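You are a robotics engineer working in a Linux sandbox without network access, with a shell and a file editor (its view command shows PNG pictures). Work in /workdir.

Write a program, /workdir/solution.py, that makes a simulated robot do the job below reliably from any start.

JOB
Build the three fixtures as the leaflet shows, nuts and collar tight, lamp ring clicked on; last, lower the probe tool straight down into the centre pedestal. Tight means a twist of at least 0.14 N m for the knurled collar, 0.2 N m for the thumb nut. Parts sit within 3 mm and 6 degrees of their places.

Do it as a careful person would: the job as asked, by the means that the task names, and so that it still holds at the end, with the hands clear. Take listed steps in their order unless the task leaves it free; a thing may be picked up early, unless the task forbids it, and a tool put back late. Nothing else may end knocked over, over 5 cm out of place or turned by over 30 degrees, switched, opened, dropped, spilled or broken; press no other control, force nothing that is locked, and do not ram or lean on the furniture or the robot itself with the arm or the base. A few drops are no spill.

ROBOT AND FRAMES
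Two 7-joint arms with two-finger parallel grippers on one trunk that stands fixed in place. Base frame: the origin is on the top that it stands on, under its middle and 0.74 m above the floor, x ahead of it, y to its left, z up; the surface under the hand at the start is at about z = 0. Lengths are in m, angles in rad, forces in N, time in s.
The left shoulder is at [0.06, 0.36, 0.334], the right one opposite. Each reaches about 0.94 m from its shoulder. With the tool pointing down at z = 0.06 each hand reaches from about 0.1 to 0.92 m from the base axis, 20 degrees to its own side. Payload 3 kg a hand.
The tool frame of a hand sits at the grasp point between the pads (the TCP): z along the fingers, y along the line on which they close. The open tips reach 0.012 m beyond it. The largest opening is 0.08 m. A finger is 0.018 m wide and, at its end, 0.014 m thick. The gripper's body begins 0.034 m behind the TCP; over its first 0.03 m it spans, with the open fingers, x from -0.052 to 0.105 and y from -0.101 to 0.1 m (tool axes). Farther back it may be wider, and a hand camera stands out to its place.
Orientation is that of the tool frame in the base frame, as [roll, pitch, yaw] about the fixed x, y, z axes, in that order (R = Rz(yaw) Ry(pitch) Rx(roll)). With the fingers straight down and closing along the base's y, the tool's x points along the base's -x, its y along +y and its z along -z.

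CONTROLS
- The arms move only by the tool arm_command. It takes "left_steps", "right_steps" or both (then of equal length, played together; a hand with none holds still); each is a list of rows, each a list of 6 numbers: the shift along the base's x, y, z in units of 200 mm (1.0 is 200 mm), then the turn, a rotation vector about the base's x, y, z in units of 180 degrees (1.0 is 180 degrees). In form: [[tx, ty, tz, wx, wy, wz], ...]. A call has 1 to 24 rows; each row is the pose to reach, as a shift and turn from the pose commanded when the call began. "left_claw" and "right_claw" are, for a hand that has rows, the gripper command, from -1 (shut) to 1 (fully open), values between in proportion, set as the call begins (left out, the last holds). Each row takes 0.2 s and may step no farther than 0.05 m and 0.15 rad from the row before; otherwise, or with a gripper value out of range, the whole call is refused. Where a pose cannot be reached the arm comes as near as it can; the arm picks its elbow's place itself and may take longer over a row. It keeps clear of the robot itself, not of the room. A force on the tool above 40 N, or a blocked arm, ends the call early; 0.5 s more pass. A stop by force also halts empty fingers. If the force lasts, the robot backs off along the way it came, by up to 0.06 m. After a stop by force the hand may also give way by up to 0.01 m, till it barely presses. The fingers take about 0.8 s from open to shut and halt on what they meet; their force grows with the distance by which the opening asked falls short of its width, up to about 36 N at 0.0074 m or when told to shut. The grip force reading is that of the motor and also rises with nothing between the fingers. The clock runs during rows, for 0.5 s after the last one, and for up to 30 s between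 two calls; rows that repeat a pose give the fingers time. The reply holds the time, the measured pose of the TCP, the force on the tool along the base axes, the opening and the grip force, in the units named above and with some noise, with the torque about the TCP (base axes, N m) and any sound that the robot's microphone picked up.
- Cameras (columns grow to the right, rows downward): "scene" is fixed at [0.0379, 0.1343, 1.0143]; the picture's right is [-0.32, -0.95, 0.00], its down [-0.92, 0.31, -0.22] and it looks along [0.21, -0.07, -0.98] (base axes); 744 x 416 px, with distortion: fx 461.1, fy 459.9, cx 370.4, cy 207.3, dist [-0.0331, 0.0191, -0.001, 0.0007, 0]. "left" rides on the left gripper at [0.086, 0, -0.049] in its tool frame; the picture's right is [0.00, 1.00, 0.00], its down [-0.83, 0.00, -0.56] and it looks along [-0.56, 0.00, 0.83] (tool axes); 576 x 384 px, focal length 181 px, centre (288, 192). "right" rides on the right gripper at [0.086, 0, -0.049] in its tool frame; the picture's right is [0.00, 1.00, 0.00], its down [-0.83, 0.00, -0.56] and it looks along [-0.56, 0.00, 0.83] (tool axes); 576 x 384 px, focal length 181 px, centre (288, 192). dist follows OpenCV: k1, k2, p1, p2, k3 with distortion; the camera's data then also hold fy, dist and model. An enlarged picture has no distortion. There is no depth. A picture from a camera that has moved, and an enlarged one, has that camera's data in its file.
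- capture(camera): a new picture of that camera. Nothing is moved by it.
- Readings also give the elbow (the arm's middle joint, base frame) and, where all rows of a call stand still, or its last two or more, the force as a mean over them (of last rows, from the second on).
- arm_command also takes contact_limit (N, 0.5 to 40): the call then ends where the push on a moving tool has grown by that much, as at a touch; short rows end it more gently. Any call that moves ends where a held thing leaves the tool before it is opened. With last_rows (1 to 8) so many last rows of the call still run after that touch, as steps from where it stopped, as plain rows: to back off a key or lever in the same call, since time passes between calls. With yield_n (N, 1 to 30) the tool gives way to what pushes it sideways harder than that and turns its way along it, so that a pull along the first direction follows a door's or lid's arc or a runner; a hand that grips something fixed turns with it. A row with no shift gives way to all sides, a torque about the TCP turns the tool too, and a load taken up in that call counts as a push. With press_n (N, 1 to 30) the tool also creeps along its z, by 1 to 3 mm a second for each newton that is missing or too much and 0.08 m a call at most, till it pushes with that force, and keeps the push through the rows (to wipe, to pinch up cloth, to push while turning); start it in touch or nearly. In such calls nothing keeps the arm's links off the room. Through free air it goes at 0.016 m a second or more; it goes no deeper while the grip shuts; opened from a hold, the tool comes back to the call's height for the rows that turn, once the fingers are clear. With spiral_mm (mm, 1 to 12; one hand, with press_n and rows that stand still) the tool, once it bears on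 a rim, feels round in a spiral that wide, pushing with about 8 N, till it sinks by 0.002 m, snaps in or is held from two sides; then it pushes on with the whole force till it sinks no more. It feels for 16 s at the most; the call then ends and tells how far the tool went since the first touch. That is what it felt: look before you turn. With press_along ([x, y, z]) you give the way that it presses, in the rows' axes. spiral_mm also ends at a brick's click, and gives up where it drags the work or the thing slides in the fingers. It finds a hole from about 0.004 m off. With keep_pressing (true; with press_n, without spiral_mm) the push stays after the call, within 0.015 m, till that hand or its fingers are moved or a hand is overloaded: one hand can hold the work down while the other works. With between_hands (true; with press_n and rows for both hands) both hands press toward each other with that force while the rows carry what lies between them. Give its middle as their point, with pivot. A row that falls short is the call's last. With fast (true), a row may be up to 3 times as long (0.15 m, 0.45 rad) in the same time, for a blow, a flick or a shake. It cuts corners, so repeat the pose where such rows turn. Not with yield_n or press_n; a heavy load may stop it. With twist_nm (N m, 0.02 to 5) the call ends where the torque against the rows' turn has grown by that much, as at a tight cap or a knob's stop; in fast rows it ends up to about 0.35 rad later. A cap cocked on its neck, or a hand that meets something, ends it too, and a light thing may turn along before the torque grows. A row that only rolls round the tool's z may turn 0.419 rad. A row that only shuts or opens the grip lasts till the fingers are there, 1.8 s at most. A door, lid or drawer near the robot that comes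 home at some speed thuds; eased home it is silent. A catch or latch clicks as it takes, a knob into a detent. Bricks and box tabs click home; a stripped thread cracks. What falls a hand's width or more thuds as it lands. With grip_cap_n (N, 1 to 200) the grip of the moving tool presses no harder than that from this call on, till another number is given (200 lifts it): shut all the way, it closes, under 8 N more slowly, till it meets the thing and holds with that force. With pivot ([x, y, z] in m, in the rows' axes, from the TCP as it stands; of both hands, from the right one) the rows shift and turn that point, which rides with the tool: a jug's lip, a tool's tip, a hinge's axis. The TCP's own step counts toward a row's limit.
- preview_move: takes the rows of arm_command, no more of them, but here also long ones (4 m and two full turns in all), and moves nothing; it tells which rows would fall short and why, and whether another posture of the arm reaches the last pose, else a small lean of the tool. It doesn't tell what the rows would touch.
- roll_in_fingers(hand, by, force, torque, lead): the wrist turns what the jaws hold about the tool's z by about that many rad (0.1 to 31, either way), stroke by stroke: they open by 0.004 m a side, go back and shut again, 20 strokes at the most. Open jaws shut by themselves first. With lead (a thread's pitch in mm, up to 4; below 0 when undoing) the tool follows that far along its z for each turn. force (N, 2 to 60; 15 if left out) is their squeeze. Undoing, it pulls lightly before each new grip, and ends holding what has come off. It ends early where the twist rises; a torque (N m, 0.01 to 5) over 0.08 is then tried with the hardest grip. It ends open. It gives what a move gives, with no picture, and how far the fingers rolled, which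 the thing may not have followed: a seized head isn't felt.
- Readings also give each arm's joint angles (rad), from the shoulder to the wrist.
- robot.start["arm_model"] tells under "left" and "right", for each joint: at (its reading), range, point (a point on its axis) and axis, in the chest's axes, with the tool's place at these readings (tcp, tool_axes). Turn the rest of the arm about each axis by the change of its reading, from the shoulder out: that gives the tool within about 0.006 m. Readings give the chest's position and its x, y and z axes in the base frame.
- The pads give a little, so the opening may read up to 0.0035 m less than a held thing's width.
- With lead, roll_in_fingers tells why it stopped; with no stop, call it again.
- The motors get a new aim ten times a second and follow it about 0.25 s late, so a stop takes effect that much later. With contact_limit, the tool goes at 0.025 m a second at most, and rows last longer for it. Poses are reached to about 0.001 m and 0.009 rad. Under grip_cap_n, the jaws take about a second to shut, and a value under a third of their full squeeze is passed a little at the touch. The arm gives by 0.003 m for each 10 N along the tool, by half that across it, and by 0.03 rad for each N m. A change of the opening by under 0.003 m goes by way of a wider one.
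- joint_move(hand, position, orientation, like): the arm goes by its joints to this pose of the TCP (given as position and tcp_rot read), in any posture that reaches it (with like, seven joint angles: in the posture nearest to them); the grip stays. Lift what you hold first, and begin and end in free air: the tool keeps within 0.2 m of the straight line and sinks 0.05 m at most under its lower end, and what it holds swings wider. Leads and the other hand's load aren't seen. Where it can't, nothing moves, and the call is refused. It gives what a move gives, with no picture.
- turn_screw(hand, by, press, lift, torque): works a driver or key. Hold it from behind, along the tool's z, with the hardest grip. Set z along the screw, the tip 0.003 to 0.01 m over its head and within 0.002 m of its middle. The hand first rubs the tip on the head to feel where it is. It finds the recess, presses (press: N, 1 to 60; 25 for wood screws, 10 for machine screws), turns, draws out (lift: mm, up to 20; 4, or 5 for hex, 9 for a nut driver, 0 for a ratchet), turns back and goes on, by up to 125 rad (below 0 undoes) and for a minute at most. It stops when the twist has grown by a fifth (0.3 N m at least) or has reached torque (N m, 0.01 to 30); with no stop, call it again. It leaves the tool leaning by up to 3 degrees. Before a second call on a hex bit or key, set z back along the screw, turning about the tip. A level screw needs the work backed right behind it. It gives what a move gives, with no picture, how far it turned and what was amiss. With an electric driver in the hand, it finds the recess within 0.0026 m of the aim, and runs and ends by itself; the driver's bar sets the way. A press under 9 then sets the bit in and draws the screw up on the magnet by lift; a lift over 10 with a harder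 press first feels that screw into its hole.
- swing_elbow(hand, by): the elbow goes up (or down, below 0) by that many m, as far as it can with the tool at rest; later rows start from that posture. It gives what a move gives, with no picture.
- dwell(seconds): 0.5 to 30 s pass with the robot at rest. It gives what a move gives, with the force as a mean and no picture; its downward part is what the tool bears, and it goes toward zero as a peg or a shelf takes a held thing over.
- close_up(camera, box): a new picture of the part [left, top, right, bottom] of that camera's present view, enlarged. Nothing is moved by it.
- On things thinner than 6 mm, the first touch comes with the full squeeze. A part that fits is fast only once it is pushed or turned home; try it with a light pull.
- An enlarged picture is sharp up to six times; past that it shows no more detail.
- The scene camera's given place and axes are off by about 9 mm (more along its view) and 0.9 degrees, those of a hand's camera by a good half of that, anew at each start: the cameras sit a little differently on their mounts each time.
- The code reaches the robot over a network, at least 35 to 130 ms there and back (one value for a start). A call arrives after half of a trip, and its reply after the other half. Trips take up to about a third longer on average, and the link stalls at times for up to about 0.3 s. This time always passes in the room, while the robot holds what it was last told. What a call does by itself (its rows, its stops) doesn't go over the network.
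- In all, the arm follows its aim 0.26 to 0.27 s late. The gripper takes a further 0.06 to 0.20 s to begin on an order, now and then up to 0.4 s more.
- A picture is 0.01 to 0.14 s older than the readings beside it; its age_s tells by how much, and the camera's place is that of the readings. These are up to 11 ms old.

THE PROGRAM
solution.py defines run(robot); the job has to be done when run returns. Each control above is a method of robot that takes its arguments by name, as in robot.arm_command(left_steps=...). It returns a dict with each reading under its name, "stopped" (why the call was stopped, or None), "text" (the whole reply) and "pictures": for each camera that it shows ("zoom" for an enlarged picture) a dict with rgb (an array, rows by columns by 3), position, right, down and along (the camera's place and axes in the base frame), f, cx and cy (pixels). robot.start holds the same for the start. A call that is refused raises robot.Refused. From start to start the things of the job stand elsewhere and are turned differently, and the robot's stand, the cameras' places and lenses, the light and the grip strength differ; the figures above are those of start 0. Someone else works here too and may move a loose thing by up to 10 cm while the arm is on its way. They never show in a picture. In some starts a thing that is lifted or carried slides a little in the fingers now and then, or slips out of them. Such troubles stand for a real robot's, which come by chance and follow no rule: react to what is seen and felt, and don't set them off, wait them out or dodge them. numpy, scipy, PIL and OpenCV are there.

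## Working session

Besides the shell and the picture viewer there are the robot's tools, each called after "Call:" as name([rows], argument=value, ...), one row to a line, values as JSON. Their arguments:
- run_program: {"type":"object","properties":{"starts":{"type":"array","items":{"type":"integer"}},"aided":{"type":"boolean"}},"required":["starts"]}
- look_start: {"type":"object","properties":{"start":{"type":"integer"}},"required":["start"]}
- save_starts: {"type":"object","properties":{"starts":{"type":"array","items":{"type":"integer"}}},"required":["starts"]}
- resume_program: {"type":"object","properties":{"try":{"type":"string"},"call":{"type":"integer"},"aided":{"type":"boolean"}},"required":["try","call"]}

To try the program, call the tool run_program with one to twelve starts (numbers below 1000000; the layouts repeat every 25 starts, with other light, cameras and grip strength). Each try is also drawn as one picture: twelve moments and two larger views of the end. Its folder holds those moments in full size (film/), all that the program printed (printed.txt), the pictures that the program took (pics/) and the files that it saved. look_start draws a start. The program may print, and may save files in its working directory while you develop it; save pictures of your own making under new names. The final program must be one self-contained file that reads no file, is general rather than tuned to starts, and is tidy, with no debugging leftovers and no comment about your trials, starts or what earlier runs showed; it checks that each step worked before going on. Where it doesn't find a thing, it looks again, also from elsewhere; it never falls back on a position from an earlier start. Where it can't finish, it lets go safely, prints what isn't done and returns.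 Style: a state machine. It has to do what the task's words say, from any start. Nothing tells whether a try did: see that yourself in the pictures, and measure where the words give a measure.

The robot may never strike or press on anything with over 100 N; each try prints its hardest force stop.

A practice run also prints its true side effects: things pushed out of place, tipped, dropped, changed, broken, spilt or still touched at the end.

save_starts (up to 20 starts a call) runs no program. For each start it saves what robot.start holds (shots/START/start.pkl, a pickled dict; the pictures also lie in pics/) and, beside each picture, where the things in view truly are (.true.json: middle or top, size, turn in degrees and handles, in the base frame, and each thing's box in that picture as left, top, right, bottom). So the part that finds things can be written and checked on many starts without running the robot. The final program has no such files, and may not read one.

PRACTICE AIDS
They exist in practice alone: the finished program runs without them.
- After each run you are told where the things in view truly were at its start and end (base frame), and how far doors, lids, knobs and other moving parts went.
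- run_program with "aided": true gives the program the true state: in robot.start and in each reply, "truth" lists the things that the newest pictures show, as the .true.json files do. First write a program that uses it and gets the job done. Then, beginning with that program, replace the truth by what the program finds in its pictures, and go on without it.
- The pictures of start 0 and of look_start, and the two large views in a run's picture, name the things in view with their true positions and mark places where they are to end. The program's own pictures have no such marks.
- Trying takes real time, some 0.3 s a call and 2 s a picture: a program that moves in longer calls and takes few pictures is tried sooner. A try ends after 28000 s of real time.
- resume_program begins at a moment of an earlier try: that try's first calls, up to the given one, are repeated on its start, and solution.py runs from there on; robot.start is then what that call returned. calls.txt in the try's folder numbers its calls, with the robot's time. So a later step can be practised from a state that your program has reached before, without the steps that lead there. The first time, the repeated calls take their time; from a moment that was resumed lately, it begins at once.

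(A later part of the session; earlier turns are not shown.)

```bash
cd /workdir; ./ls1 runs/041_start7 runs/041_start5; ./lq runs/041_start7 "APPROACH lamp" 90; grep -B6 -A6 "passed its limit" runs/041_start5/log.txt | cut -c1-330
```

```text
== runs/041_start7
S30 173s nest base: dragR search×2 insp dragR search×2 insp fetchL seatL
S69 524s second thumb nut: fetchR seatL [slipped out of fingers] search×2 insp fetchR seatL
S100 770s chrome barrel: seatL spiral
S194 1164s lamp ring: dragL search×2 insp fetchL seatR seatR seatR seatL seatR seatL seatR seatL seatL seatL seatL seatR seatR seatR seatL seatL seatR seatR seatL seatL seatL seatR seatL seatR seatL seatR fetchR fetchR fetchR fetchL fetchR fetchL fetchL fetchL fetchL fetchL fetchR fetchR fetchR fetchL fetchL fetchR fetchR fetchL fetchR fetchL fetchR fetchL fetchR fetchR fetchL fetchR fetchR fetchL fetchR fetchL fetchL fetchL [there is no way to gri] insp [is not where was] search×33 GIVEUP(S358)
== runs/041_start5
S4 90s rotary base: seatR [slipped out of fingers] search×2 insp seatR
S76 634s chrome barrel: seatL spiral
S86 676s steel plate: insp fetchR 40N! seatL
S129 837s spring contact: seatL seatL fetchR seatR
S149 898s green cell: seatR refused
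S196 #547 APPROACH lamp ring left w72 goal (204.6 330.4 0.0 y0.0 t0.0) DRAG
S197 #554 DRAG lamp ring 
  *#556 t1380 l5  {cl: 3} -> (191.6 364.2 18.2 y26.6 t49.9) o80.0 F[0.7, 0.3, -0.6] 
  *#557 t1384 l14  {cl: 14} -> (217.4 311.2 18.2 y26.5 t49.8) o80.0 F[-0.3, 0.5, 0.7] 
S198 #558 SEARCH lamp ring 
  FIT101 refine lamp ring sup 0.00 n483 d=[-1.5 -1.5  0. ] (177.1 382.4 0.1 y0.0 t0.0)
  *leads [202 336   5] t0
S199 #564 SEARCH lamp ring 
S200 #564 INSPECT lamp ring 
  FIT103 refine lamp ring sup 0.54 n216 d=[0.25 0.1  0.1 ] (202.2 336.2 9.7 y0.2 t180.0)
S202 #567 APPROACH lamp ring left w23 goal (215.0 -25.0 0.0 y-148.6 t0.0) FETCH
  *#582 t1425 l6  {cl: 3} -> (214.0 -25.0 15.7 y-163.7 t45.1) o22.0 F[-1.4, 0.6, 0.5] TOUCH
S205 #582 RELEASE lamp ring height 0.23
S208 #585 APPROACH lamp ring right w23 goal (310.5 -49.6 86.7 y-135.0 t0.0) SEAT
  *#586 t1430 l13   -> (161.5 -40.6 70.3 y-163.7 t45.1) o30.5 F[0.4, 0.1, 0.6] left hand out of reach, approached as far as the arm can: row 3 (row 3: the arm would meet the robots body; short by 0.016 m and 0.
  *#587 t1432 l15   -> (161.6 -40.6 70.2 y-163.7 t45.1) o30.5 F[0.3, -0.5, -0.1] left hand out of reach, approached as far as the arm can: row 1 (row 1: the arm would meet the robots body; short by 0.017 m and 
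  *#588 t1433 l15   -> (161.6 -40.6 70.2 y-163.7 t45.1) o30.5 F[-0.3, -0.1, -0.7] left hand out of reach, approached as far as the arm can: row 1 (row 1: the arm would meet the robots body; short by 0.017 m and
S210 #588 APPROACH lamp ring right w23 goal (310.5 -49.6 86.7 y-135.0 t0.0) SEAT
  *#589 t1435 l15   -> (161.6 -40.6 70.2 y-163.7 t45.1) o30.5 F[-0.3, -0.2, 0.8] left hand out of reach, approached as far as the arm can: row 1 (row 1: the arm would meet the robots body; short by 0.017 m and 
  *#590 t1436 l15   -> (161.6 -40.6 70.2 y-163.7 t45.1) o30.5 F[-0.2, -0.3, 0.0] left hand out of reach, approached as far as the arm can: row 1 (row 1: the arm would meet the robots body; short by 0.017 m and 
  *#591 t1437 l15   -> (161.6 -40.6 70.2 y-163.7 t45.1) o30.5 F[-0.2, -0.6, -0.6] left hand out of reach, approached as far as the arm can: row 1 (row 1: the arm would meet the robots body; short by 0.017 m and
S212 #591 APPROACH lamp ring right w23 goal (310.5 -49.6 86.7 y-120.0 t0.0) SEAT
  *#592 t1440 l15   -> (161.6 -40.6 70.2 y-163.7 t45.1) o30.5 F[0.9, 0.1, -0.4] left hand out of reach, approached as far as the arm can: row 1 (row 1: the arm would meet the robots body; short by 0.016 m and 0
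  *#593 t1441 l15   -> (161.6 -40.6 70.2 y-163.7 t45.1) o30.5 F[0.0, 0.0, -0.2] left hand out of reach, approached as far as the arm can: row 1 (row 1: the arm would meet the robots body; short by 0.017 m and 0
  *#594 t1442 l15   -> (161.6 -40.6 70.2 y-163.7 t45.1) o30.5 F[0.2, -0.3, 0.4] left hand out of reach, approached as far as the arm can: row 1 (row 1: the arm would meet the robots body; short by 0.016 m and 0
S214 #594 APPROACH lamp ring left w23 goal (310.5 -49.6 86.7 y-165.0 t0.0) SEAT
  *#595 t1444 l15   -> (161.6 -40.6 70.2 y-163.7 t45.1) o30.5 F[-0.1, -0.1, -0.6] left hand out of reach, approached as far as the arm can: row 1 (row 1: the arm would meet the robots body; short by 0.017 m and
  *#596 t1445 l15   -> (161.6 -40.6 70.2 y-163.7 t45.1) o30.5 F[-0.1, 0.1, -0.5] left hand out of reach, approached as far as the arm can: row 1 (row 1: the arm would meet the robots body; short by 0.017 m and 
  *#597 t1446 l15   -> (161.6 -40.6 70.2 y-163.7 t45.1) o30.5 F[-0.3, 0.3, 0.2] left hand out of reach, approached as far as the arm can: row 1 (row 1: the arm would meet the robots body; short by 0.017 m and 0
S216 #597 APPROACH lamp ring right w23 goal (310.5 -49.6 86.7 y-105.0 t0.0) SEAT
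  *#598 t1449 l15   -> (161.6 -40.6 70.2 y-163.7 t45.1) o30.5 F[0.4, 0.3, -0.1] left hand out of reach, approached as far as the arm can: row 1 (row 1: the arm would meet the robots body; short by 0.018 m and 0
  *#599 t1450 l15   -> (161.6 -40.6 70.2 y-163.7 t45.1) o30.5 F[0.3, 0.4, -0.5] left hand out of reach, approached as far as the arm can: row 1 (row 1: the arm would meet the robots body; short by 0.016 m and 0
  *#600 t1451 l15   -> (161.6 -40.6 70.2 y-163.7 t45.1) o30.5 F[0.3, 0.1, -0.2] left hand out of reach, approached as far as the arm can: row 1 (row 1: the arm would meet the robots body; short by 0.016 m and 0
S218 #600 APPROACH lamp ring left w23 goal (310.5 -49.6 86.7 y-180.0 t0.0) SEAT
  *#601 t1453 l15   -> (161.6 -40.6 70.2 y-163.7 t45.1) o30.5 F[0.4, 0.1, -0.5] left hand out of reach, approached as far as the arm can: row 1 (row 1: the arm would meet the robots body; short by 0.017 m and 0
  *#602 t1454 l16   -> (161.6 -40.6 70.2 y-163.7 t45.1) o30.5 F[0.2, 0.5, 0.3] left hand out of reach, approached as far as the arm can: row 1 (row 1: the arm would meet the robots body; short by 0.016 m and 0.
  *#603 t1456 l16   -> (161.6 -40.6 70.2 y-163.7 t45.1) o30.5 F[-0.5, 0.7, -0.2] left hand out of reach, approached as far as the arm can: row 1 (row 1: the arm would meet the robots body; short by 0.016 m and 
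S220 #603 APPROACH lamp ring right w23 goal (310.5 -49.6 86.7 y-90.0 t0.0) SEAT
  *#604 t1458 l15   -> (161.6 -40.6 70.2 y-163.7 t45.1) o30.5 F[0.3, 0.3, -0.1] left hand out of reach, approached as far as the arm can: row 1 (row 1: the arm would meet the robots body; short by 0.016 m and 0
  *#605 t1459 l15   -> (161.6 -40.6 70.2 y-163.7 t45.1) o30.5 F[0.5, 0.2, 0.4] left hand out of reach, approached as far as the arm can: row 1 (row 1: the arm would meet the robots body; short by 0.016 m and 0.
  *#606 t1460 l15   -> (161.6 -40.6 70.2 y-163.7 t45.1) o30.5 F[-0.5, 0.2, 0.7] left hand out of reach, approached as far as the arm can: row 1 (row 1: the arm would meet the robots body; short by 0.017 m and 0
S222 #606 APPROACH lamp ring left w23 goal (310.5 -49.6 86.7 y165.0 t0.0) SEAT
  *#607 t1463 l16   -> (161.6 -40.6 70.2 y-163.7 t45.1) o30.5 F[0.2, -0.2, -0.7] left hand out of reach, approached as far as the arm can: row 1 (row 1: the arm would meet the robots body; short by 0.017 m and 
  *#608 t1465 l16   -> (161.6 -40.6 70.2 y-163.7 t45.1) o30.5 F[0.4, 0.9, -0.8] left hand out of reach, approached as far as the arm can: row 1 (row 1: the arm would meet the robots body; short by 0.016 m and 0
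  *#609 t1466 l16   -> (161.6 -40.6 70.2 y-163.7 t45.1) o30.5 F[-1.3, -0.4, -0.4] left hand out of reach, approached as far as the arm can: row 1 (row 1: the arm would meet the robots body; short by 0.017 m and
S224 #609 APPROACH lamp ring left w23 goal (310.5 -49.6 86.7 y-90.0 t0.0) SEAT
  *#610 t1468 l15   -> (161.6 -40.6 70.2 y-163.7 t45.1) o30.5 F[-0.3, -0.2, 0.6] left hand out of reach, approached as far as the arm can: row 1 (row 1: the arm would meet the robots body; short by 0.017 m and 
  *#611 t1469 l15   -> (161.6 -40.6 70.2 y-163.7 t45.1) o30.5 F[-0.1, 0.2, -0.5] left hand out of reach, approached as far as the arm can: row 1 (row 1: the arm would meet the robots body; short by 0.017 m and 
  *#612 t1470 l15   -> (161.6 -40.6 70.2 y-163.7 t45.1) o30.5 F[0.3, 0.3, -0.5] left hand out of reach, approached as far as the arm can: row 1 (row 1: the arm would meet the robots body; short by 0.016 m and 0
S226 #612 APPROACH lamp ring left w23 goal (310.5 -49.6 86.7 y150.0 t0.0) SEAT
  *#613 t1472 l16   -> (161.6 -40.6 70.2 y-163.7 t45.1) o30.5 F[-0.8, -0.8, -0.4] left hand out of reach, approached as far as the arm can: row 1 (row 1: the arm would meet the robots body; short by 0.017 m and
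  *#614 t1474 l16   -> (161.6 -40.6 70.2 y-163.7 t45.1) o30.5 F[0.3, -0.3, 0.7] left hand out of reach, approached as far as the arm can: row 1 (row 1: the arm would meet the robots body; short by 0.017 m and 0
  *#615 t1475 l16   -> (161.6 -40.6 70.2 y-163.7 t45.1) o30.5 F[0.4, 0.0, -0.7] left hand out of reach, approached as far as the arm can: row 1 (row 1: the arm would meet the robots body; short by 0.016 m and 0
S228 #615 APPROACH lamp ring left w23 goal (310.5 -49.6 86.7 y-75.0 t0.0) SEAT
  *#616 t1477 l15   -> (161.6 -40.6 70.2 y-163.7 t45.1) o30.5 F[0.9, 0.2, 0.3] left hand out of reach, approached as far as the arm can: row 1 (row 1: the arm would meet the robots body; short by 0.017 m and 0.
  *#617 t1478 l15   -> (161.6 -40.6 70.2 y-163.7 t45.1) o30.5 F[-0.2, 0.3, 0.3] left hand out of reach, approached as far as the arm can: row 1 (row 1: the arm would meet the robots body; short by 0.017 m and 0
  *#618 t1479 l15   -> (161.6 -40.6 70.2 y-163.7 t45.1) o30.5 F[0.7, 0.1, -1.0] left hand out of reach, approached as far as the arm can: row 1 (row 1: the arm would meet the robots body; short by 0.017 m and 0
S230 #618 APPROACH lamp ring right w23 goal (310.5 -49.6 86.7 y90.0 t0.0) SEAT
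  *#619 t1481 l15   -> (161.6 -40.6 70.2 y-163.7 t45.1) o30.5 F[-0.5, -0.2, 0.0] left hand out of reach, approached as far as the arm can: row 1 (row 1: the arm would meet the robots body; short by 0.017 m and 
  *#620 t1482 l15   -> (161.6 -40.6 70.2 y-163.7 t45.1) o30.5 F[-0.6, 0.0, -0.3] left hand out of reach, approached as far as the arm can: row 1 (row 1: the arm would meet the robots body; short by 0.017 m and 
  *#621 t1483 l15   -> (161.6 -40.6 70.2 y-163.7 t45.1) o30.5 F[-0.1, -0.7, -0.2] left hand out of reach, approached as far as the arm can: row 1 (row 1: the arm would meet the robots body; short by 0.016 m and
S232 #621 APPROACH lamp ring right w23 goal (310.5 -49.6 86.7 y75.0 t0.0) SEAT
  *#622 t1486 l15   -> (161.6 -40.6 70.2 y-163.7 t45.1) o30.5 F[0.8, -0.4, 0.6] left hand out of reach, approached as far as the arm can: row 1 (row 1: the arm would meet the robots body; short by 0.017 m and 0
  *#623 t1487 l15   -> (161.6 -40.6 70.2 y-163.7 t45.1) o30.5 F[-0.9, -0.7, 0.8] left hand out of reach, approached as far as the arm can: row 1 (row 1: the arm would meet the robots body; short by 0.016 m and 
  *#624 t1488 l15   -> (161.6 -40.6 70.2 y-163.7 t45.1) o30.5 F[-0.3, -0.2, 0.2] left hand out of reach, approached as far as the arm can: row 1 (row 1: the arm would meet the robots body; short by 0.018 m and 
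S234 #624 APPROACH lamp ring right w23 goal (310.5 -49.6 86.7 y165.0 t0.0) SEAT
  *#625 t1491 l15   -> (161.6 -40.6 70.2 y-163.7 t45.1) o30.5 F[0.3, 0.3, 0.3] left hand out of reach, approached as far as the arm can: row 1 (row 1: the arm would meet the robots body; short by 0.016 m and 0.
  *#626 t1492 l15   -> (161.6 -40.6 70.2 y-163.7 t45.1) o30.5 F[0.0, -0.2, 0.2] left hand out of reach, approached as far as the arm can: row 1 (row 1: the arm would meet the robots body; short by 0.016 m and 0
  *#627 t1494 l15   -> (161.6 -40.6 70.2 y-163.7 t45.1) o30.5 F[-0.2, 0.1, 0.7] left hand out of reach, approached as far as the arm can: row 1 (row 1: the arm would meet the robots body; short by 0.017 m and 0
S236 #627 APPROACH lamp ring left w23 goal (310.5 -49.6 86.7 y-150.0 t0.0) SEAT
  *#628 t1496 l15   -> (161.6 -40.6 70.2 y-163.7 t45.1) o30.5 F[-0.7, 0.0, 0.7] left hand out of reach, approached as far as the arm can: row 1 (row 1: the arm would meet the robots body; short by 0.017 m and 0
  *#629 t1497 l15   -> (161.6 -40.6 70.2 y-163.7 t45.1) o30.5 F[0.3, -0.7, 0.2] left hand out of reach, approached as far as the arm can: row 1 (row 1: the arm would meet the robots body; short by 0.017 m and 0
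  *#630 t1498 l15   -> (161.6 -40.6 70.2 y-163.7 t45.1) o30.5 F[-0.3, -0.6, -0.1] left hand out of reach, approached as far as the arm can: row 1 (row 1: the arm would meet the robots body; short by 0.017 m and
S238 #630 APPROACH lamp ring left w23 goal (310.5 -49.6 86.7 y-150.0 t0.0) SEAT
  *#631 t1500 l15   -> (161.6 -40.6 70.2 y-163.7 t45.1) o30.5 F[0.7, 0.1, -0.4] left hand out of reach, approached as far as the arm can: row 1 (row 1: the arm would meet the robots body; short by 0.017 m and 0
  *#632 t1502 l15   -> (161.6 -40.6 70.2 y-163.7 t45.1) o30.5 F[0.9, -0.1, -0.8] left hand out of reach, approached as far as the arm can: row 1 (row 1: the arm would meet the robots body; short by 0.017 m and 
  *#633 t1503 l15   -> (161.6 -40.6 70.2 y-163.7 t45.1) o30.5 F[-0.4, 0.8, -0.1] left hand out of reach, approached as far as the arm can: row 1 (row 1: the arm would meet the robots body; short by 0.016 m and 
S240 #633 APPROACH lamp ring right w23 goal (310.5 -49.6 86.7 y150.0 t0.0) SEAT
  *#634 t1506 l15   -> (161.6 -40.6 70.2 y-163.7 t45.1) o30.5 F[1.3, 0.3, 0.0] left hand out of reach, approached as far as the arm can: row 1 (row 1: the arm would meet the robots body; short by 0.017 m and 0.
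  *#635 t1507 l15   -> (161.6 -40.6 70.2 y-163.7 t45.1) o30.5 F[0.8, 0.1, -0.5] left hand out of reach, approached as far as the arm can: row 1 (row 1: the arm would meet the robots body; short by 0.017 m and 0
  *#636 t1508 l15   -> (161.6 -40.6 70.2 y-163.7 t45.1) o30.5 F[0.1, 1.1, -0.3] left hand out of reach, approached as far as the arm can: row 1 (row 1: the arm would meet the robots body; short by 0.016 m and 0
S242 #636 APPROACH lamp ring right w23 goal (310.5 -49.6 86.7 y-180.0 t0.0) SEAT
  *#637 t1510 l15   -> (161.6 -40.6 70.2 y-163.7 t45.1) o30.5 F[0.1, 0.1, 0.5] left hand out of reach, approached as far as the arm can: row 1 (row 1: the arm would meet the robots body; short by 0.016 m and 0.
  *#638 t1511 l15   -> (161.6 -40.6 70.2 y-163.7 t45.1) o30.5 F[-0.1, -0.8, 0.2] left hand out of reach, approached as far as the arm can: row 1 (row 1: the arm would meet the robots body; short by 0.017 m and 
  *#639 t1512 l15   -> (161.6 -40.6 70.2 y-163.7 t45.1) o30.5 F[1.1, -0.2, -0.7] left hand out of reach, approached as far as the arm can: row 1 (row 1: the arm would meet the robots body; short by 0.017 m and 
S244 #639 APPROACH lamp ring left w23 goal (310.5 -49.6 86.7 y-150.0 t0.0) SEAT
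  *#640 t1514 l15   -> (161.6 -40.6 70.2 y-163.7 t45.1) o30.5 F[0.1, -0.8, 0.1] left hand out of reach, approached as far as the arm can: row 1 (row 1: the arm would meet the robots body; short by 0.017 m and 0
  *#641 t1516 l15   -> (161.6 -40.6 70.2 y-163.7 t45.1) o30.5 F[-0.6, -0.9, 0.0] left hand out of reach, approached as far as the arm can: row 1 (row 1: the arm would meet the robots body; short by 0.016 m and 
  *#642 t1517 l15   -> (161.6 -40.6 70.2 y-163.7 t45.1) o30.5 F[0.0, -0.3, 0.3] left hand out of reach, approached as far as the arm can: row 1 (row 1: the arm would meet the robots body; short by 0.017 m and 0
S246 #642 APPROACH lamp ring left w23 goal (310.5 -49.6 86.7 y-15.0 t0.0) SEAT
S91 #285 CARRY steel plate real 725 
   #286 t898 r3   -> (324.4 171.1 53.9 y122.1 t15.2) o37.4 F[-0.5, -0.8, 0.0] T[-0.01, 0.0, 0.02] q[1.1,0.6,0.0,2.0,-0.5,0.6,-0.6] 
   #287 preview ok
   #288 t902 r19   -> (188.4 50.1 54.7 y0.4 t25.3) o37.4 F[0.3, 0.7, -0.5] T[-0.01, 0.0, 0.0] q[1.1,0.3,0.1,2.5,0.6,0.6,0.6] 
   #289 preview ok
   #290 t904 r4   -> (176.4 50.4 29.9 y-0.2 t24.9) o37.4 F[-0.8, 0.3, -0.1] T[-0.03, 0.02, -0.03] q[1.1,0.4,0.1,2.5,0.7,0.6,0.6] 
  *#291 t906 r6  {'contact_limit': 3} -> (176.9 49.1 15.1 y-0.2 t24.9) o37.4 F[0.1, 0.0, -0.9] T[-0.02, 0.02, 0.0] q[1.1,0.4,0.2,2.4,0.7,0.5,0.6] stop row 6: the force on the tool passed its limit at 40 N (the readings are from after the stop)
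S92 #291 RELEASE steel plate real 736 height 0.18
   #292 t908 r1  {'right_claw': 0.145} -> (176.9 49.1 15.1 y-0.2 t24.9) o45.6 F[-0.3, -0.4, 0.3] T[-0.04, -0.01, 0.01] q[1.1,0.4,0.2,2.4,0.7,0.5,0.6] 
   #293 t909 r5   -> (195.7 48.5 55.8 y-0.1 t24.9) o45.6 F[-0.1, 1.3, 0.1] T[0.0, -0.01, 0.02] q[1.0,0.3,0.1,2.5,0.6,0.6,0.6] 
S93 #293 CHECK steel plate real 738 
  FIT41 refine steel plate sup 0.94 n278 d=[-0.19  0.26 -0.11] (189.8 49.3 -0.1 y-0.7 t0.1)
S94 #294 PLAN steel plate real 739 
```

```bash
cd /workdir && for f in runs/03[1-9]*/log.txt runs/04*/log.txt; do grep -B8 "passed its limit" $f | grep -E "^S|passed its" | tail -20 | cut -c1-200 | sed "s|^|$(echo $f | cut -d/ -f2) |"; done; ./lq runs/041_start5 "APPROACH spring" 22;  ./lq runs/041_start5 "APPROACH green" 8
```

```text
031_start0 S305 #882 SEARCH reader housing real 3438 
031_start0 S306 #883 SEARCH reader housing real 3443 
031_start0   *#887 t2640 r5  {'right_claw': 1.0} -> (567.4 -252.3 239.7 y12.1 t24.9) o80.0 F[0.4, -0.9, -0.2] T[0.06, -0.02, -0.01] q[0.2,0.3,0.0,1.9,0.0,1.4,-0.0] stop row 3: the force on the tool passed its li
031_start0 S308 #894 SEARCH reader housing real 3472 
031_start0 S309 #902 SEARCH reader housing real 3497 
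031_start0   *#905 t2684 l5  {'left_claw': 1.0} -> (591.1 19.4 280.1 y-32.7 t24.8) o79.7 F[-0.4, -0.8, 1.4] T[0.03, -0.05, -0.03] q[0.6,0.6,-0.0,1.3,0.0,1.7,0.0] stop row 2: the force on the tool passed its limi
031_start0 S323 #963 SEARCH reader housing real 3714 
031_start0 S324 #969 SEARCH reader housing real 3733 
031_start0   *#972 t2864 r5  {'right_claw': 1.0} -> (587.6 -21.1 271.5 y32.6 t24.9) o79.8 F[0.3, -0.9, 0.7] T[-0.02, 0.01, 0.0] q[0.6,0.6,0.0,1.3,-0.0,1.7,0.0] stop row 2: the force on the tool passed its limit 
031_start1 S210 #571 ALIGN reader housing real 2271 
031_start1 S211 #572 INSERT reader housing real 2276 
031_start1   *#576 t1735 r3  {'press_n': 10, 'press_along': [0, 0, -1], 'spiral_mm': 2} -> (309.8 -155.7 36.9 y90.0 t0.2) o39.4 F[-0.3, -0.4, 0.0] T[-0.03, -0.01, 0.02] q[0.7,0.2,0.0,2.9,-0.0,0.0,-0.9] the right
031_start2 S153 #566 DRAG steel plate real 2394 
031_start2   *#571 t1770 l7  {'press_n': 5, 'press_along': [0, 0, -1]} -> (285.3 161.9 19.2 y-41.2 t15.2) o5.5 F[-0.1, -1.1, 0.7] T[0.04, -0.02, -0.03] q[0.7,0.3,0.0,2.8,-0.0,0.3,0.0] stop row 3: the force on th
031_start6 S166 #651 GRASP steel plate real 2378 
031_start6   *#653 t1860 l3  {'contact_limit': 6} -> (189.5 50.6 12.5 y-89.3 t0.1) o45.7 F[0.6, -0.7, 0.0] T[0.03, -0.01, -0.01] q[1.2,0.3,-0.0,2.9,-0.1,-0.0,-0.3] stop row 3: the force on the tool passed its li
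031_start6 S192 #713 GRASP blue ring real 2664 
031_start6   *#718 t2007 r7  {'contact_limit': 6} -> (170.7 281.2 14.9 y150.1 t24.5) o38.1 F[0.3, -0.6, 1.4] T[-0.02, -0.01, 0.01] q[1.0,0.8,0.4,1.8,0.3,0.4,-1.6] stop row 7: the force on the tool passed its lim
031_start6 S305 #1035 INSERT reader housing real 3678 
031_start6   *#1040 t2811 r5  {'contact_limit': 7} -> (310.3 -157.4 41.3 y90.4 t0.7) o38.9 F[0.3, -0.1, -1.2] T[0.01, 0.02, -0.01] q[0.5,0.2,0.1,2.9,-0.3,0.0,-0.7] stop row 3: the force on the tool passed its li
031_start7 S119 #484 SEARCH second thumb nut real 1915 
031_start7   *#490 t1367 l5  {'left_claw': 1.0} -> (585.3 248.4 278.5 y-12.0 t24.8) o71.7 F[-0.1, -0.5, 4.3] T[0.19, -0.08, -0.01] q[0.2,0.3,0.0,1.8,-0.0,1.5,0.0] stop row 2: the force on the tool passed its lim
033_start8 S75 #295 DRAG nest base real 949 
033_start8   *#299 t663 r24  {'press_n': 5, 'press_along': [0, 0, -1]} -> (271.6 -199.9 27.2 y36.8 t34.8) o0.1 F[0.0, -0.8, -0.1] T[0.01, 0.02, -0.01] q[0.6,0.3,0.0,2.7,-0.0,0.8,0.0] stop row 10: the force on th
033_start8 S81 #325 DRAG nest base real 1046 
033_start8   *#328 t741 r23  {'press_n': 5, 'press_along': [0, 0, -1]} -> (288.1 -169.9 26.9 y37.3 t24.8) o5.3 F[-0.2, 0.2, -0.6] T[-0.02, -0.03, -0.02] q[0.6,0.3,0.0,2.7,0.0,0.6,0.0] stop row 6: the force on th
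033_start8 S87 #354 DRAG nest base real 1140 
033_start8   *#357 t822 r24  {'press_n': 5, 'press_along': [0, 0, -1]} -> (290.2 -175.9 27.3 y67.5 t34.9) o0.2 F[-0.6, -0.6, -0.9] T[-0.04, 0.0, -0.02] q[0.7,0.3,0.1,2.6,-0.4,0.8,-0.1] stop row 5: the force on t
033_start8 S104 #447 DRAG nest base real 1423 
033_start8   *#450 t1082 r7  {'press_n': 5, 'press_along': [0, 0, -1]} -> (204.9 -74.9 22.9 y59.4 t15.0) o5.4 F[-0.3, -1.0, 1.2] T[0.01, 0.02, 0.01] q[1.0,0.3,0.1,2.8,-0.0,0.4,0.1] stop row 7: the force on the t
033_start8 S282 #1235 APPROACH green cell real 4544 right grip (0.0 0.0 27.5 y-150.0 t0.0) w14 goal (346.7 -49.7 18.2 y150.0 t0.0) SEAT
033_start8 S283 #1237 PLAN green cell real 4550 
033_start8 S284 #1237 APPROACH green cell real 4553 left grip (0.0 0.0 28.5 y15.0 t40.0) w14 goal (390.0 475.0 0.0 y7.3 t0.0) FETCH
033_start8   *#1240 t3412 l24   -> (300.7 445.6 92.5 y18.5 t34.2) o18.8 F[0.7, 0.6, 0.9] T[-0.01, 0.05, 0.04] q[1.1,-1.2,-1.7,2.7,-1.0,1.5,0.8] stop row 21: the force on the tool passed its limit at 44 N (the re
033_start8 PRINT green cell: the arm did not get there (stopped in row 21 (left hand): the force on the tool passed its limit at 44 N (the readings are from after the stop) (hand on the other arm); the commanded
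033_start8 S289 #1247 PLAN green cell real 4602 
033_start8 S290 #1247 APPROACH green cell real 4604 left grip (0.0 0.0 28.2 y30.0 t45.0) w14 goal (390.0 475.0 0.0 y7.3 t0.0) FETCH
033_start8   *#1250 t3448 l18   -> (280.2 437.0 149.6 y25.6 t37.2) o18.8 F[0.0, 0.7, 0.0] T[0.0, 0.02, 0.0] q[1.1,-1.7,-1.5,2.7,-1.1,2.1,1.2] stop row 13: the force on the tool passed its limit at 43 N (the read
033_start8 PRINT green cell: the arm did not get there (stopped in row 13 (right hand): the force on the tool passed its limit at 43 N (the readings are from after the stop) (hand on the other arm); the commande
034_start0   *#78 t110 r0 joint_move  -> (621.0 26.9 226.7 y50.5 t4.1) o80.0 F[0.1, 1.4, 0.1] T[-0.03, 0.0, -0.02] q[0.6,0.5,0.0,1.6,0.1,1.0,-0.3] stopped: the force on the tool passed its limit at 40 N (the rea
034_start0 right 0.11 -10 70 0 0.32 stopped (right hand): the force on the tool passed its limit at 40 N (the readings are from after the stop); the commanded pose is now the measured one [-0.57 -0.34  0.04  0.2
034_start0   *#79 t112 r0 joint_move  -> (602.6 79.6 232.2 y40.2 t8.2) o79.9 F[-1.1, 3.6, -0.4] T[-0.23, -0.15, -0.07] q[0.6,0.5,0.1,1.6,0.1,1.0,-0.1] stopped: the force on the tool passed its limit at 63 N (the
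034_start0 right 0.11 -10 -70 0 0.32 stopped (right hand): the force on the tool passed its limit at 63 N (the readings are from after the stop); the commanded pose is now the measured one [-0.53 -0.3   0.07  0.
034_start0   *#80 t113 r0 joint_move  -> (592.2 88.1 237.9 y41.3 t7.7) o80.0 F[0.4, 0.8, 0.1] T[-0.02, -0.03, -0.06] q[0.6,0.5,0.1,1.6,0.1,1.0,-0.1] stopped: the force on the tool passed its limit at 43 N (the r
034_start0 right 0.11 -35 0 0 0.32 stopped (right hand): the force on the tool passed its limit at 43 N (the readings are from after the stop); the commanded pose is now the measured one [-0.5   0.06  0.07 -0.46
034_start0   *#81 t114 r0 joint_move  -> (577.5 99.9 245.1 y50.1 t9.4) o80.0 F[0.5, 0.0, 0.3] T[-0.03, 0.02, -0.06] q[0.6,0.5,0.1,1.6,0.1,1.0,-0.2] stopped: the force on the tool passed its limit at 44 N (the re
034_start0 right 0.11 -35 70 0 0.32 stopped (right hand): the force on the tool passed its limit at 44 N (the readings are from after the stop); the commanded pose is now the measured one [-0.51  0.03  0.1  -0.4
034_start0   *#82 t116 r0 joint_move  -> (557.6 113.7 248.7 y44.6 t9.8) o80.0 F[1.1, -0.3, 0.9] T[0.02, 0.0, -0.03] q[0.6,0.5,0.1,1.6,0.1,1.0,-0.1] stopped: the force on the tool passed its limit at 46 N (the re
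034_start0 right 0.11 -35 -70 0 0.32 stopped (right hand): the force on the tool passed its limit at 46 N (the readings are from after the stop); the commanded pose is now the measured one [-0.47  0.02  0.1  -0.
034_start0   *#83 t117 r0 joint_move  -> (540.9 123.8 251.5 y46.1 t10.9) o79.9 F[0.8, 0.2, 0.1] T[-0.05, 0.02, 0.02] q[0.7,0.5,0.1,1.6,0.2,1.1,-0.1] stopped: the force on the tool passed its limit at 41 N (the r
034_start0 right 0.11 -35 0 25 0.32 stopped (right hand): the force on the tool passed its limit at 41 N (the readings are from after the stop); the commanded pose is now the measured one [-0.47 -0.19  0.11 -0.0
034_start0   *#84 t118 r0 joint_move  -> (517.6 131.9 255.0 y48.0 t11.2) o79.9 F[0.7, -0.8, 1.3] T[0.09, 0.15, 0.01] q[0.7,0.4,0.1,1.7,0.2,1.0,-0.1] stopped: the force on the tool passed its limit at 47 N (the r
034_start0 right 0.11 -60 0 0 0.32 stopped (right hand): the force on the tool passed its limit at 47 N (the readings are from after the stop); the commanded pose is now the measured one [-0.56  0.25  0.13 -0.84
034_start0   *#85 t119 r0 joint_move  -> (481.6 144.7 256.7 y58.9 t12.5) o80.0 F[-0.7, 0.9, -0.6] T[-0.04, -0.04, -0.02] q[0.7,0.4,0.1,1.7,0.2,1.0,-0.3] stopped: the force on the tool passed its limit at 54 N (t
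034_start0 right 0.11 -60 70 0 0.32 stopped (right hand): the force on the tool passed its limit at 54 N (the readings are from after the stop); the commanded pose is now the measured one [-0.52  0.2   0.14 -0.7
034_start0   *#86 t121 r0 joint_move  -> (446.1 149.9 253.7 y51.1 t12.9) o80.0 F[1.4, -0.2, 1.0] T[0.03, 0.13, -0.01] q[0.7,0.3,0.1,1.8,0.2,1.0,-0.1] stopped: the force on the tool passed its limit at 48 N (the 
034_start0 right 0.11 -60 -70 0 0.32 stopped (right hand): the force on the tool passed its limit at 48 N (the readings are from after the stop); the commanded pose is now the measured one [-0.48  0.15  0.14 -0.
034_start0   *#87 t122 r0 joint_move  -> (420.1 152.3 244.9 y53.3 t11.8) o80.0 F[0.4, 0.7, -0.7] T[0.01, 0.03, 0.02] q[0.8,0.3,0.1,1.9,0.2,1.0,-0.1] stopped: the force on the tool passed its limit at 40 N (the r
034_start0 right 0.11 -60 0 25 0.32 stopped (right hand): the force on the tool passed its limit at 40 N (the readings are from after the stop); the commanded pose is now the measured one [-0.45 -0.03  0.15 -0.3
035_start10 S422 #1332 APPROACH probe tool real 2595 right grip (2.6 22.3 54.4 y-177.8 t93.8) w-8 goal (514.4 -244.9 9.7 y-141.8 t90.5) DRAG
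035_start10 S423 #1336 DRAG probe tool real 2603 
035_start10   *#1339 t2495 r14  {'press_n': 5, 'press_along': [0, 0, -1]} -> (411.4 -199.8 34.2 y24.7 t15.0) o0.0 F[0.0, -0.5, 0.0] T[-0.01, -0.01, -0.01] q[0.4,0.3,0.0,2.6,-0.0,0.5,0.0] stop row 4: the force on 
035_start10 S428 #1352 APPROACH probe tool real 2679 right grip (-5.2 22.4 52.4 y149.9 t86.8) w-8 goal (518.7 -216.9 10.2 y-139.3 t90.3) DRAG
035_start10 S429 #1356 DRAG probe tool real 2693 
035_start10   *#1359 t2562 r14  {'press_n': 5, 'press_along': [0, 0, -1]} -> (425.5 -192.6 34.4 y24.5 t14.9) o0.9 F[-0.6, -0.6, 0.3] T[-0.02, 0.02, 0.0] q[0.5,0.4,-0.1,2.8,-0.2,-0.3,0.1] stop row 4: the force on 
035_start10 S435 #1377 DRAG probe tool real 2790 
035_start10   *#1381 t2636 r14  {'press_n': 5, 'press_along': [0, 0, -1]} -> (445.8 -190.2 34.2 y-156.4 t14.9) o0.5 F[1.2, 0.3, 0.4] T[0.0, 0.09, 0.02] q[0.6,0.4,-0.2,2.7,-0.5,-0.3,-2.7] stop row 7: the force on 
035_start10 S440 #1395 APPROACH probe tool real 2874 right grip (3.1 -22.4 58.0 y74.1 t104.3) w-8 goal (529.4 -216.7 9.5 y35.9 t89.7) DRAG
035_start10 S441 #1399 DRAG probe tool real 2894 
035_start10   *#1402 t2714 r11  {'press_n': 5, 'press_along': [0, 0, -1]} -> (473.6 -175.2 34.3 y113.4 t14.7) o2.1 F[1.7, 0.2, 0.5] T[-0.03, 0.09, 0.03] q[0.4,0.4,0.1,2.5,0.7,0.4,-2.2] stop row 8: the force on th
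035_start10 S447 #1427 DRAG probe tool real 3006 
035_start10   *#1433 t2808 r7  {'press_n': 5, 'press_along': [0, 0, -1]} -> (507.4 -180.7 32.5 y81.7 t14.9) o0.2 F[0.4, -0.4, 0.7] T[-0.05, 0.01, -0.01] q[0.2,0.4,0.2,2.4,0.8,0.2,-1.8] stop row 7: the force on th
035_start7 S190 #730 DRAG steel plate real 1417 
035_start7   *#735 t1405 l7  {'press_n': 5, 'press_along': [0, 0, -1]} -> (306.3 242.5 23.9 y-27.8 t14.7) o0.0 F[1.3, -0.8, 1.8] T[0.04, 0.01, -0.01] q[0.4,0.2,0.0,2.9,-0.0,0.3,-0.0] stop row 4: the force on the
041_start5 S91 #285 CARRY steel plate real 725 
041_start5   *#291 t906 r6  {'contact_limit': 3} -> (176.9 49.1 15.1 y-0.2 t24.9) o37.4 F[0.1, 0.0, -0.9] T[-0.02, 0.02, 0.0] q[1.1,0.4,0.2,2.4,0.7,0.5,0.6] stop row 6: the force on the tool passed its limit at 
S131 #370 APPROACH spring contact left w11 goal (310.4 -49.4 22.0 y-105.0 t0.0) SEAT
S133 #374 APPROACH spring contact left w11 goal (310.4 -49.4 22.0 y-165.0 t0.0) SEAT
S135 #378 APPROACH spring contact right w11 goal (140.0 25.0 0.0 y-160.3 t0.0) FETCH
  *#396 t1066 r6  {cl: 3} -> (140.3 25.6 45.0 y64.8 t24.8) o9.5 F[0.4, 0.2, 0.5] TOUCH
S138 #396 RELEASE spring contact height 0.42
S141 #399 APPROACH spring contact right w11 goal (310.4 -49.4 22.0 y-150.0 t0.0) SEAT
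    slid 0.96 0.96 [-0.25  0.07 -0.14] [-0.07 -0.39 -0.  ]
  FIT70 refine pedestal block sup 0.71 n446 d=[ 0.24 -0.12  0.  ] (321.6 -49.4 12.0 y-90.1 t0.2)
  *#414 t1089 r15  {cl: 7} -> (310.4 -49.4 65.8 y44.9 t0.1) o9.5 F[-0.3, -1.3, 1.2] TOUCH
S146 #414 RELEASE spring contact height 0.25
S151 #417 APPROACH green cell right w14 goal (346.9 -49.4 18.3 y-60.0 t0.0) SEAT
  *REFUSED joint_move it found no way there; nothing moved
    slid 0.89 0.94 [ 0.62 -0.15 -0.86] [-1.49  0.79 -0.  ]
  *#435 t1120 r7  {cl: 7} -> (346.6 -49.8 45.6 y0.1 t0.6) o13.3 F[0.4, -0.1, 0.5] TOUCH
S156 #435 RELEASE green cell height -0.48
S161 #438 APPROACH pedestal barrel left w17 goal (310.5 -49.7 31.9 y-105.0 t0.0) SEAT
    slid 0.97 0.98 [ 1.06 -0.13 -0.67] [-0.3   0.02 -0.  ]
  FIT78 refine pedestal block sup 0.73 n437 d=[-0.77  0.47 -0.  ] (320.7 -49.2 12.1 y-89.9 t0.0)
  *#457 t1153 l16  {cl: 7} -> (309.7 -49.6 88.4 y-45.0 t0.7) o16.9 F[0.8, -0.8, -0.1] TOUCH
S166 #457 RELEASE pedestal barrel height -0.00
S171 #460 APPROACH knurled collar right w27 goal (309.3 -49.1 46.1 y0.0 t0.0) SEAT
    slid 0.99 0.99 [ 0.15 -0.18 -0.43] [-0.36  0.23 -0.  ]
S151 #417 APPROACH green cell right w14 goal (346.9 -49.4 18.3 y-60.0 t0.0) SEAT
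  *REFUSED joint_move it found no way there; nothing moved
    slid 0.89 0.94 [ 0.62 -0.15 -0.86] [-1.49  0.79 -0.  ]
  *#435 t1120 r7  {cl: 7} -> (346.6 -49.8 45.6 y0.1 t0.6) o13.3 F[0.4, -0.1, 0.5] TOUCH
S156 #435 RELEASE green cell height -0.48
S161 #438 APPROACH pedestal barrel left w17 goal (310.5 -49.7 31.9 y-105.0 t0.0) SEAT
    slid 0.97 0.98 [ 1.06 -0.13 -0.67] [-0.3   0.02 -0.  ]
  FIT78 refine pedestal block sup 0.73 n437 d=[-0.77  0.47 -0.  ] (320.7 -49.2 12.1 y-89.9 t0.0)
```

View /workdir/runs/041_start7/film.png

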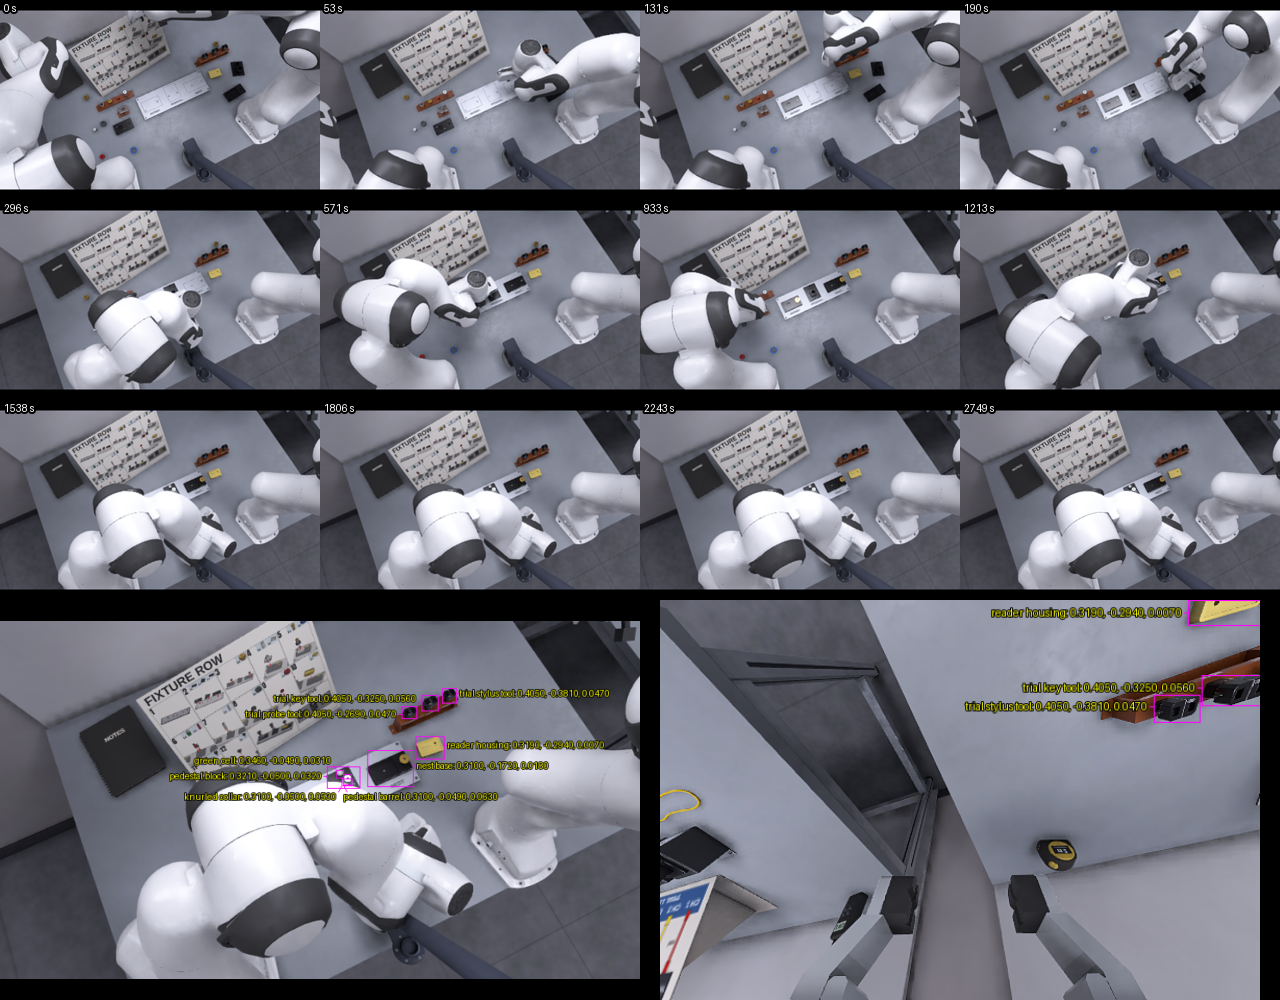

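```bash
cd /workdir && sed -n '/^S129 /,/^S136 /p' runs/041_start5/log.txt | cut -c1-300;  sed -n '/^S151 /,/^S152 /p' runs/041_start5/log.txt | cut -c1-200; sed -n '/^S202 /,/^S209 /p' runs/041_start7/log.txt | cut -c1-200 | tail -18
```

```text
S129 #370 NEXT_STEP spring contact real 837 
S130 #370 PLAN spring contact real 837 
S131 #370 APPROACH spring contact real 837 left grip (0.0 0.0 43.0 y60.0 t0.0) w11 goal (310.4 -49.4 22.0 y-105.0 t0.0) SEAT
   #371 t1021 l0 joint_move  -> (404.7 204.6 92.5 y-30.0 t0.2) o38.0 F[-0.1, 0.1, -0.4] T[-0.04, -0.02, 0.0] q[0.4,0.1,0.1,2.8,-0.0,0.3,-0.1] 
   #372 preview ok
   #373 t1023 l4  {'left_claw': -0.535} -> (404.7 204.6 92.4 y-30.0 t0.1) o18.9 F[0.0, -0.2, 0.6] T[0.02, -0.01, 0.01] q[0.4,0.1,0.1,2.8,-0.0,0.3,-0.1] 
  FIT64 refine spring contact sup 0.99 n183 d=[ 0.16 -0.24 -0.01] (404.4 204.5 4.0 y-90.0 t0.1)
S132 #374 PLAN spring contact real 840 
S133 #374 APPROACH spring contact real 841 left grip (0.0 0.0 43.0 y120.0 t0.0) w11 goal (310.4 -49.4 22.0 y-165.0 t0.0) SEAT
   #375 t1026 l0 joint_move  -> (404.8 204.5 92.2 y30.0 t0.1) o18.9 F[-0.7, 0.0, -0.1] T[-0.02, 0.02, 0.01] q[0.4,0.1,-0.0,2.8,-0.0,0.3,0.9] 
   #376 preview ok
   #377 t1028 l4  {'left_claw': -0.535} -> (404.8 204.5 92.3 y29.9 t0.1) o18.9 F[0.4, -0.9, 0.1] T[-0.04, 0.03, -0.02] q[0.4,0.1,-0.0,2.8,-0.0,0.3,0.9] 
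  FIT65 refine spring contact sup 0.99 n183 d=[-0.13 -0.4   0.05] (404.3 204.1 4.1 y-90.0 t0.1)
S134 #378 PLAN spring contact real 845 
S135 #378 APPROACH spring contact real 851 right grip (0.0 0.0 44.4 y-135.0 t25.0) w11 goal (140.0 25.0 0.0 y-160.3 t0.0) FETCH
   #379 t1035 l2   -> (404.6 204.7 103.6 y29.8 t0.1) o18.9 F[0.0, -0.2, -1.0] T[0.01, -0.01, 0.01] q[0.4,0.0,-0.0,2.8,-0.0,0.3,0.9] 
   #380 t1037 l0 joint_move  -> (461.7 426.5 187.0 y24.8 t0.2) o18.9 F[0.2, -1.1, 1.0] T[0.0, 0.02, -0.04] q[-0.2,-0.2,-0.0,2.7,-0.0,0.6,0.3] 
   #381 t1040 l0 joint_move  -> (360.1 640.0 280.2 y19.9 t0.2) o18.9 F[0.4, -0.6, -0.3] T[-0.03, 0.01, 0.0] q[-0.7,-0.3,-0.0,2.6,-0.0,0.9,-0.4] 
   #382 t1041 l2   -> (360.1 640.1 280.2 y19.9 t0.2) o18.9 F[0.8, 0.1, 0.1] T[-0.01, -0.01, -0.02] q[-0.7,-0.3,-0.0,2.6,-0.0,0.9,-0.4] 
   #383 t1046 r0 joint_move  -> (604.3 -270.2 303.5 y59.2 t12.3) o45.6 F[0.2, 0.2, 0.5] T[0.01, -0.01, -0.01] q[0.2,0.1,0.0,2.0,-0.2,1.1,-0.7] 
   #384 t1048 r0 joint_move  -> (375.3 232.6 280.8 y134.8 t25.2) o45.6 F[0.0, 0.3, 0.6] T[0.0, -0.01, 0.0] q[1.2,0.5,0.0,1.4,-0.4,1.4,-1.0] 
   #385 preview ok
   #386 t1051 r8  {'right_claw': -0.535} -> (390.2 217.3 89.4 y134.8 t25.1) o18.7 F[-0.7, -0.1, -0.3] T[0.03, 0.0, 0.02] q[1.1,0.8,0.0,1.6,-0.5,1.0,-0.9] 
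  FIT66 refine spring contact sup 1.00 n183 d=[1.05 0.14 0.03] (405.3 204.3 4.1 y-90.0 t0.0)
S136 #387 GRASP spring contact real 864 
S151 #417 APPROACH green cell real 899 right grip (0.0 0.0 27.5 y60.0 t0.0) w14 goal (346.9 -49.4 18.3 y-60.0 t0.0) SEAT
   #418 t1094 r0 joint_move  -> (342.2 141.3 104.1 y52.7 t1.5) o18.6 F[-0.9, -0.4, 0.7] T[0.0, 0.0, 0.02] q[1.1,0.4,-0.0,2.1,-0.0,0.6,0.2] 
  *REFUSED joint_move it found no way there; nothing moved
   #419 preview ok
   #420 t1098 r11   -> (296.2 306.9 71.8 y59.9 t0.2) o18.6 F[-0.3, -1.2, 0.8] T[0.03, 0.0, -0.07] q[1.1,0.8,0.1,1.5,-0.1,0.8,0.3] 
   #421 preview ok
   #422 t1101 r4  {'right_claw': -0.448} -> (296.9 306.2 71.9 y59.9 t0.1) o21.7 F[-0.5, 0.6, -0.3] T[0.01, 0.0, -0.01] q[1.1,0.8,0.1,1.5,-0.1,0.8,0.3] 
  FIT72 refine green cell sup 1.00 n271 d=[ 0.74  0.12 -0.05] (298.0 307.6 -0.1 y0.0 t0.0)
S152 #423 GRASP green cell real 906 
   #576 t1414 l13   -> (236.6 326.0 269.0 y-15.0 t45.0) o22.1 F[0.1, 0.0, -0.4] T[0.02, 0.0, 0.02] q[0.2,-0.5,0.0,2.8,-0.0,1.7,-0.0] 
   #577 preview ok
   #578 t1419 l24   -> (198.3 -1.4 267.8 y-150.4 t43.9) o22.1 F[0.0, -0.1, 0.0] T[0.0, 0.03, 0.02] q[0.9,-0.3,0.6,2.5,-0.6,1.2,-0.8] 
   #579 t1420 l3   -> (180.7 -35.9 267.3 y-163.7 t45.1) o22.1 F[-0.5, 0.7, -0.5] T[0.0, -0.04, 0.0] q[0.9,-0.2,0.7,2.5,-0.7,1.1,-0.9] 
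   #580 preview ok
   #581 t1423 l9   -> (213.5 -23.8 28.8 y-163.7 t45.1) o22.1 F[0.2, 0.5, -0.9] T[0.03, 0.0, 0.02] q[0.9,0.5,0.5,2.4,-1.4,1.1,-0.3] 
  *#582 t1425 l6  {'contact_limit': 3} -> (214.0 -25.0 15.7 y-163.7 t45.1) o22.0 F[-1.4, 0.6, 0.5] T[0.0, 0.04, -0.03] q[0.9,0.6,0.5,2.4,-1.4,1.1,-0.3] stop row 6: TOUCH
S205 #582 RELEASE lamp ring real 1213 height 0.23
   #583 t1426 l1  {'left_claw': -0.235} -> (214.0 -25.0 15.7 y-163.7 t45.1) o30.5 F[-0.2, 0.3, -0.3] T[0.03, 0.04, -0.01] q[0.9,0.6,0.5,2.4,-1.4,1.1,-0.3] 
   #584 t1428 l5   -> (182.9 -34.6 47.8 y-163.7 t45.1) o30.5 F[-0.4, 0.5, 0.4] T[0.01, 0.0, -0.02] q[0.9,0.5,0.6,2.4,-1.3,1.1,-0.3] 
S206 #584 CHECK lamp ring real 1215 
  FIT106 refine lamp ring sup 1.00 n148 d=[-0.64  0.23 -0.09] (213.7 -24.7 -0.1 y-148.6 t0.0)
S207 #585 PLAN lamp ring real 1216 
S208 #585 APPROACH lamp ring real 1217 right grip (0.0 0.0 14.2 y180.0 t0.0) w23 goal (310.5 -49.6 86.7 y-135.0 t0.0) SEAT
  *#586 t1430 l13   -> (161.5 -40.6 70.3 y-163.7 t45.1) o30.5 F[0.4, 0.1, 0.6] T[-0.02, 0.04, 0.0] q[0.9,0.4,0.6,2.4,-1.2,1.1,-0.3] left hand out of reach, approached as far as the arm can: row 3 (row
  *#587 t1432 l15   -> (161.6 -40.6 70.2 y-163.7 t45.1) o30.5 F[0.3, -0.5, -0.1] T[0.03, -0.03, 0.0] q[0.9,0.4,0.6,2.4,-1.2,1.1,-0.3] left hand out of reach, approached as far as the arm can: row 1 (r
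  *#588 t1433 l15   -> (161.6 -40.6 70.2 y-163.7 t45.1) o30.5 F[-0.3, -0.1, -0.7] T[-0.01, -0.02, 0.0] q[0.9,0.4,0.6,2.4,-1.2,1.1,-0.3] left hand out of reach, approached as far as the arm can: row 1 
S209 #588 PLAN lamp ring real 1220 
```

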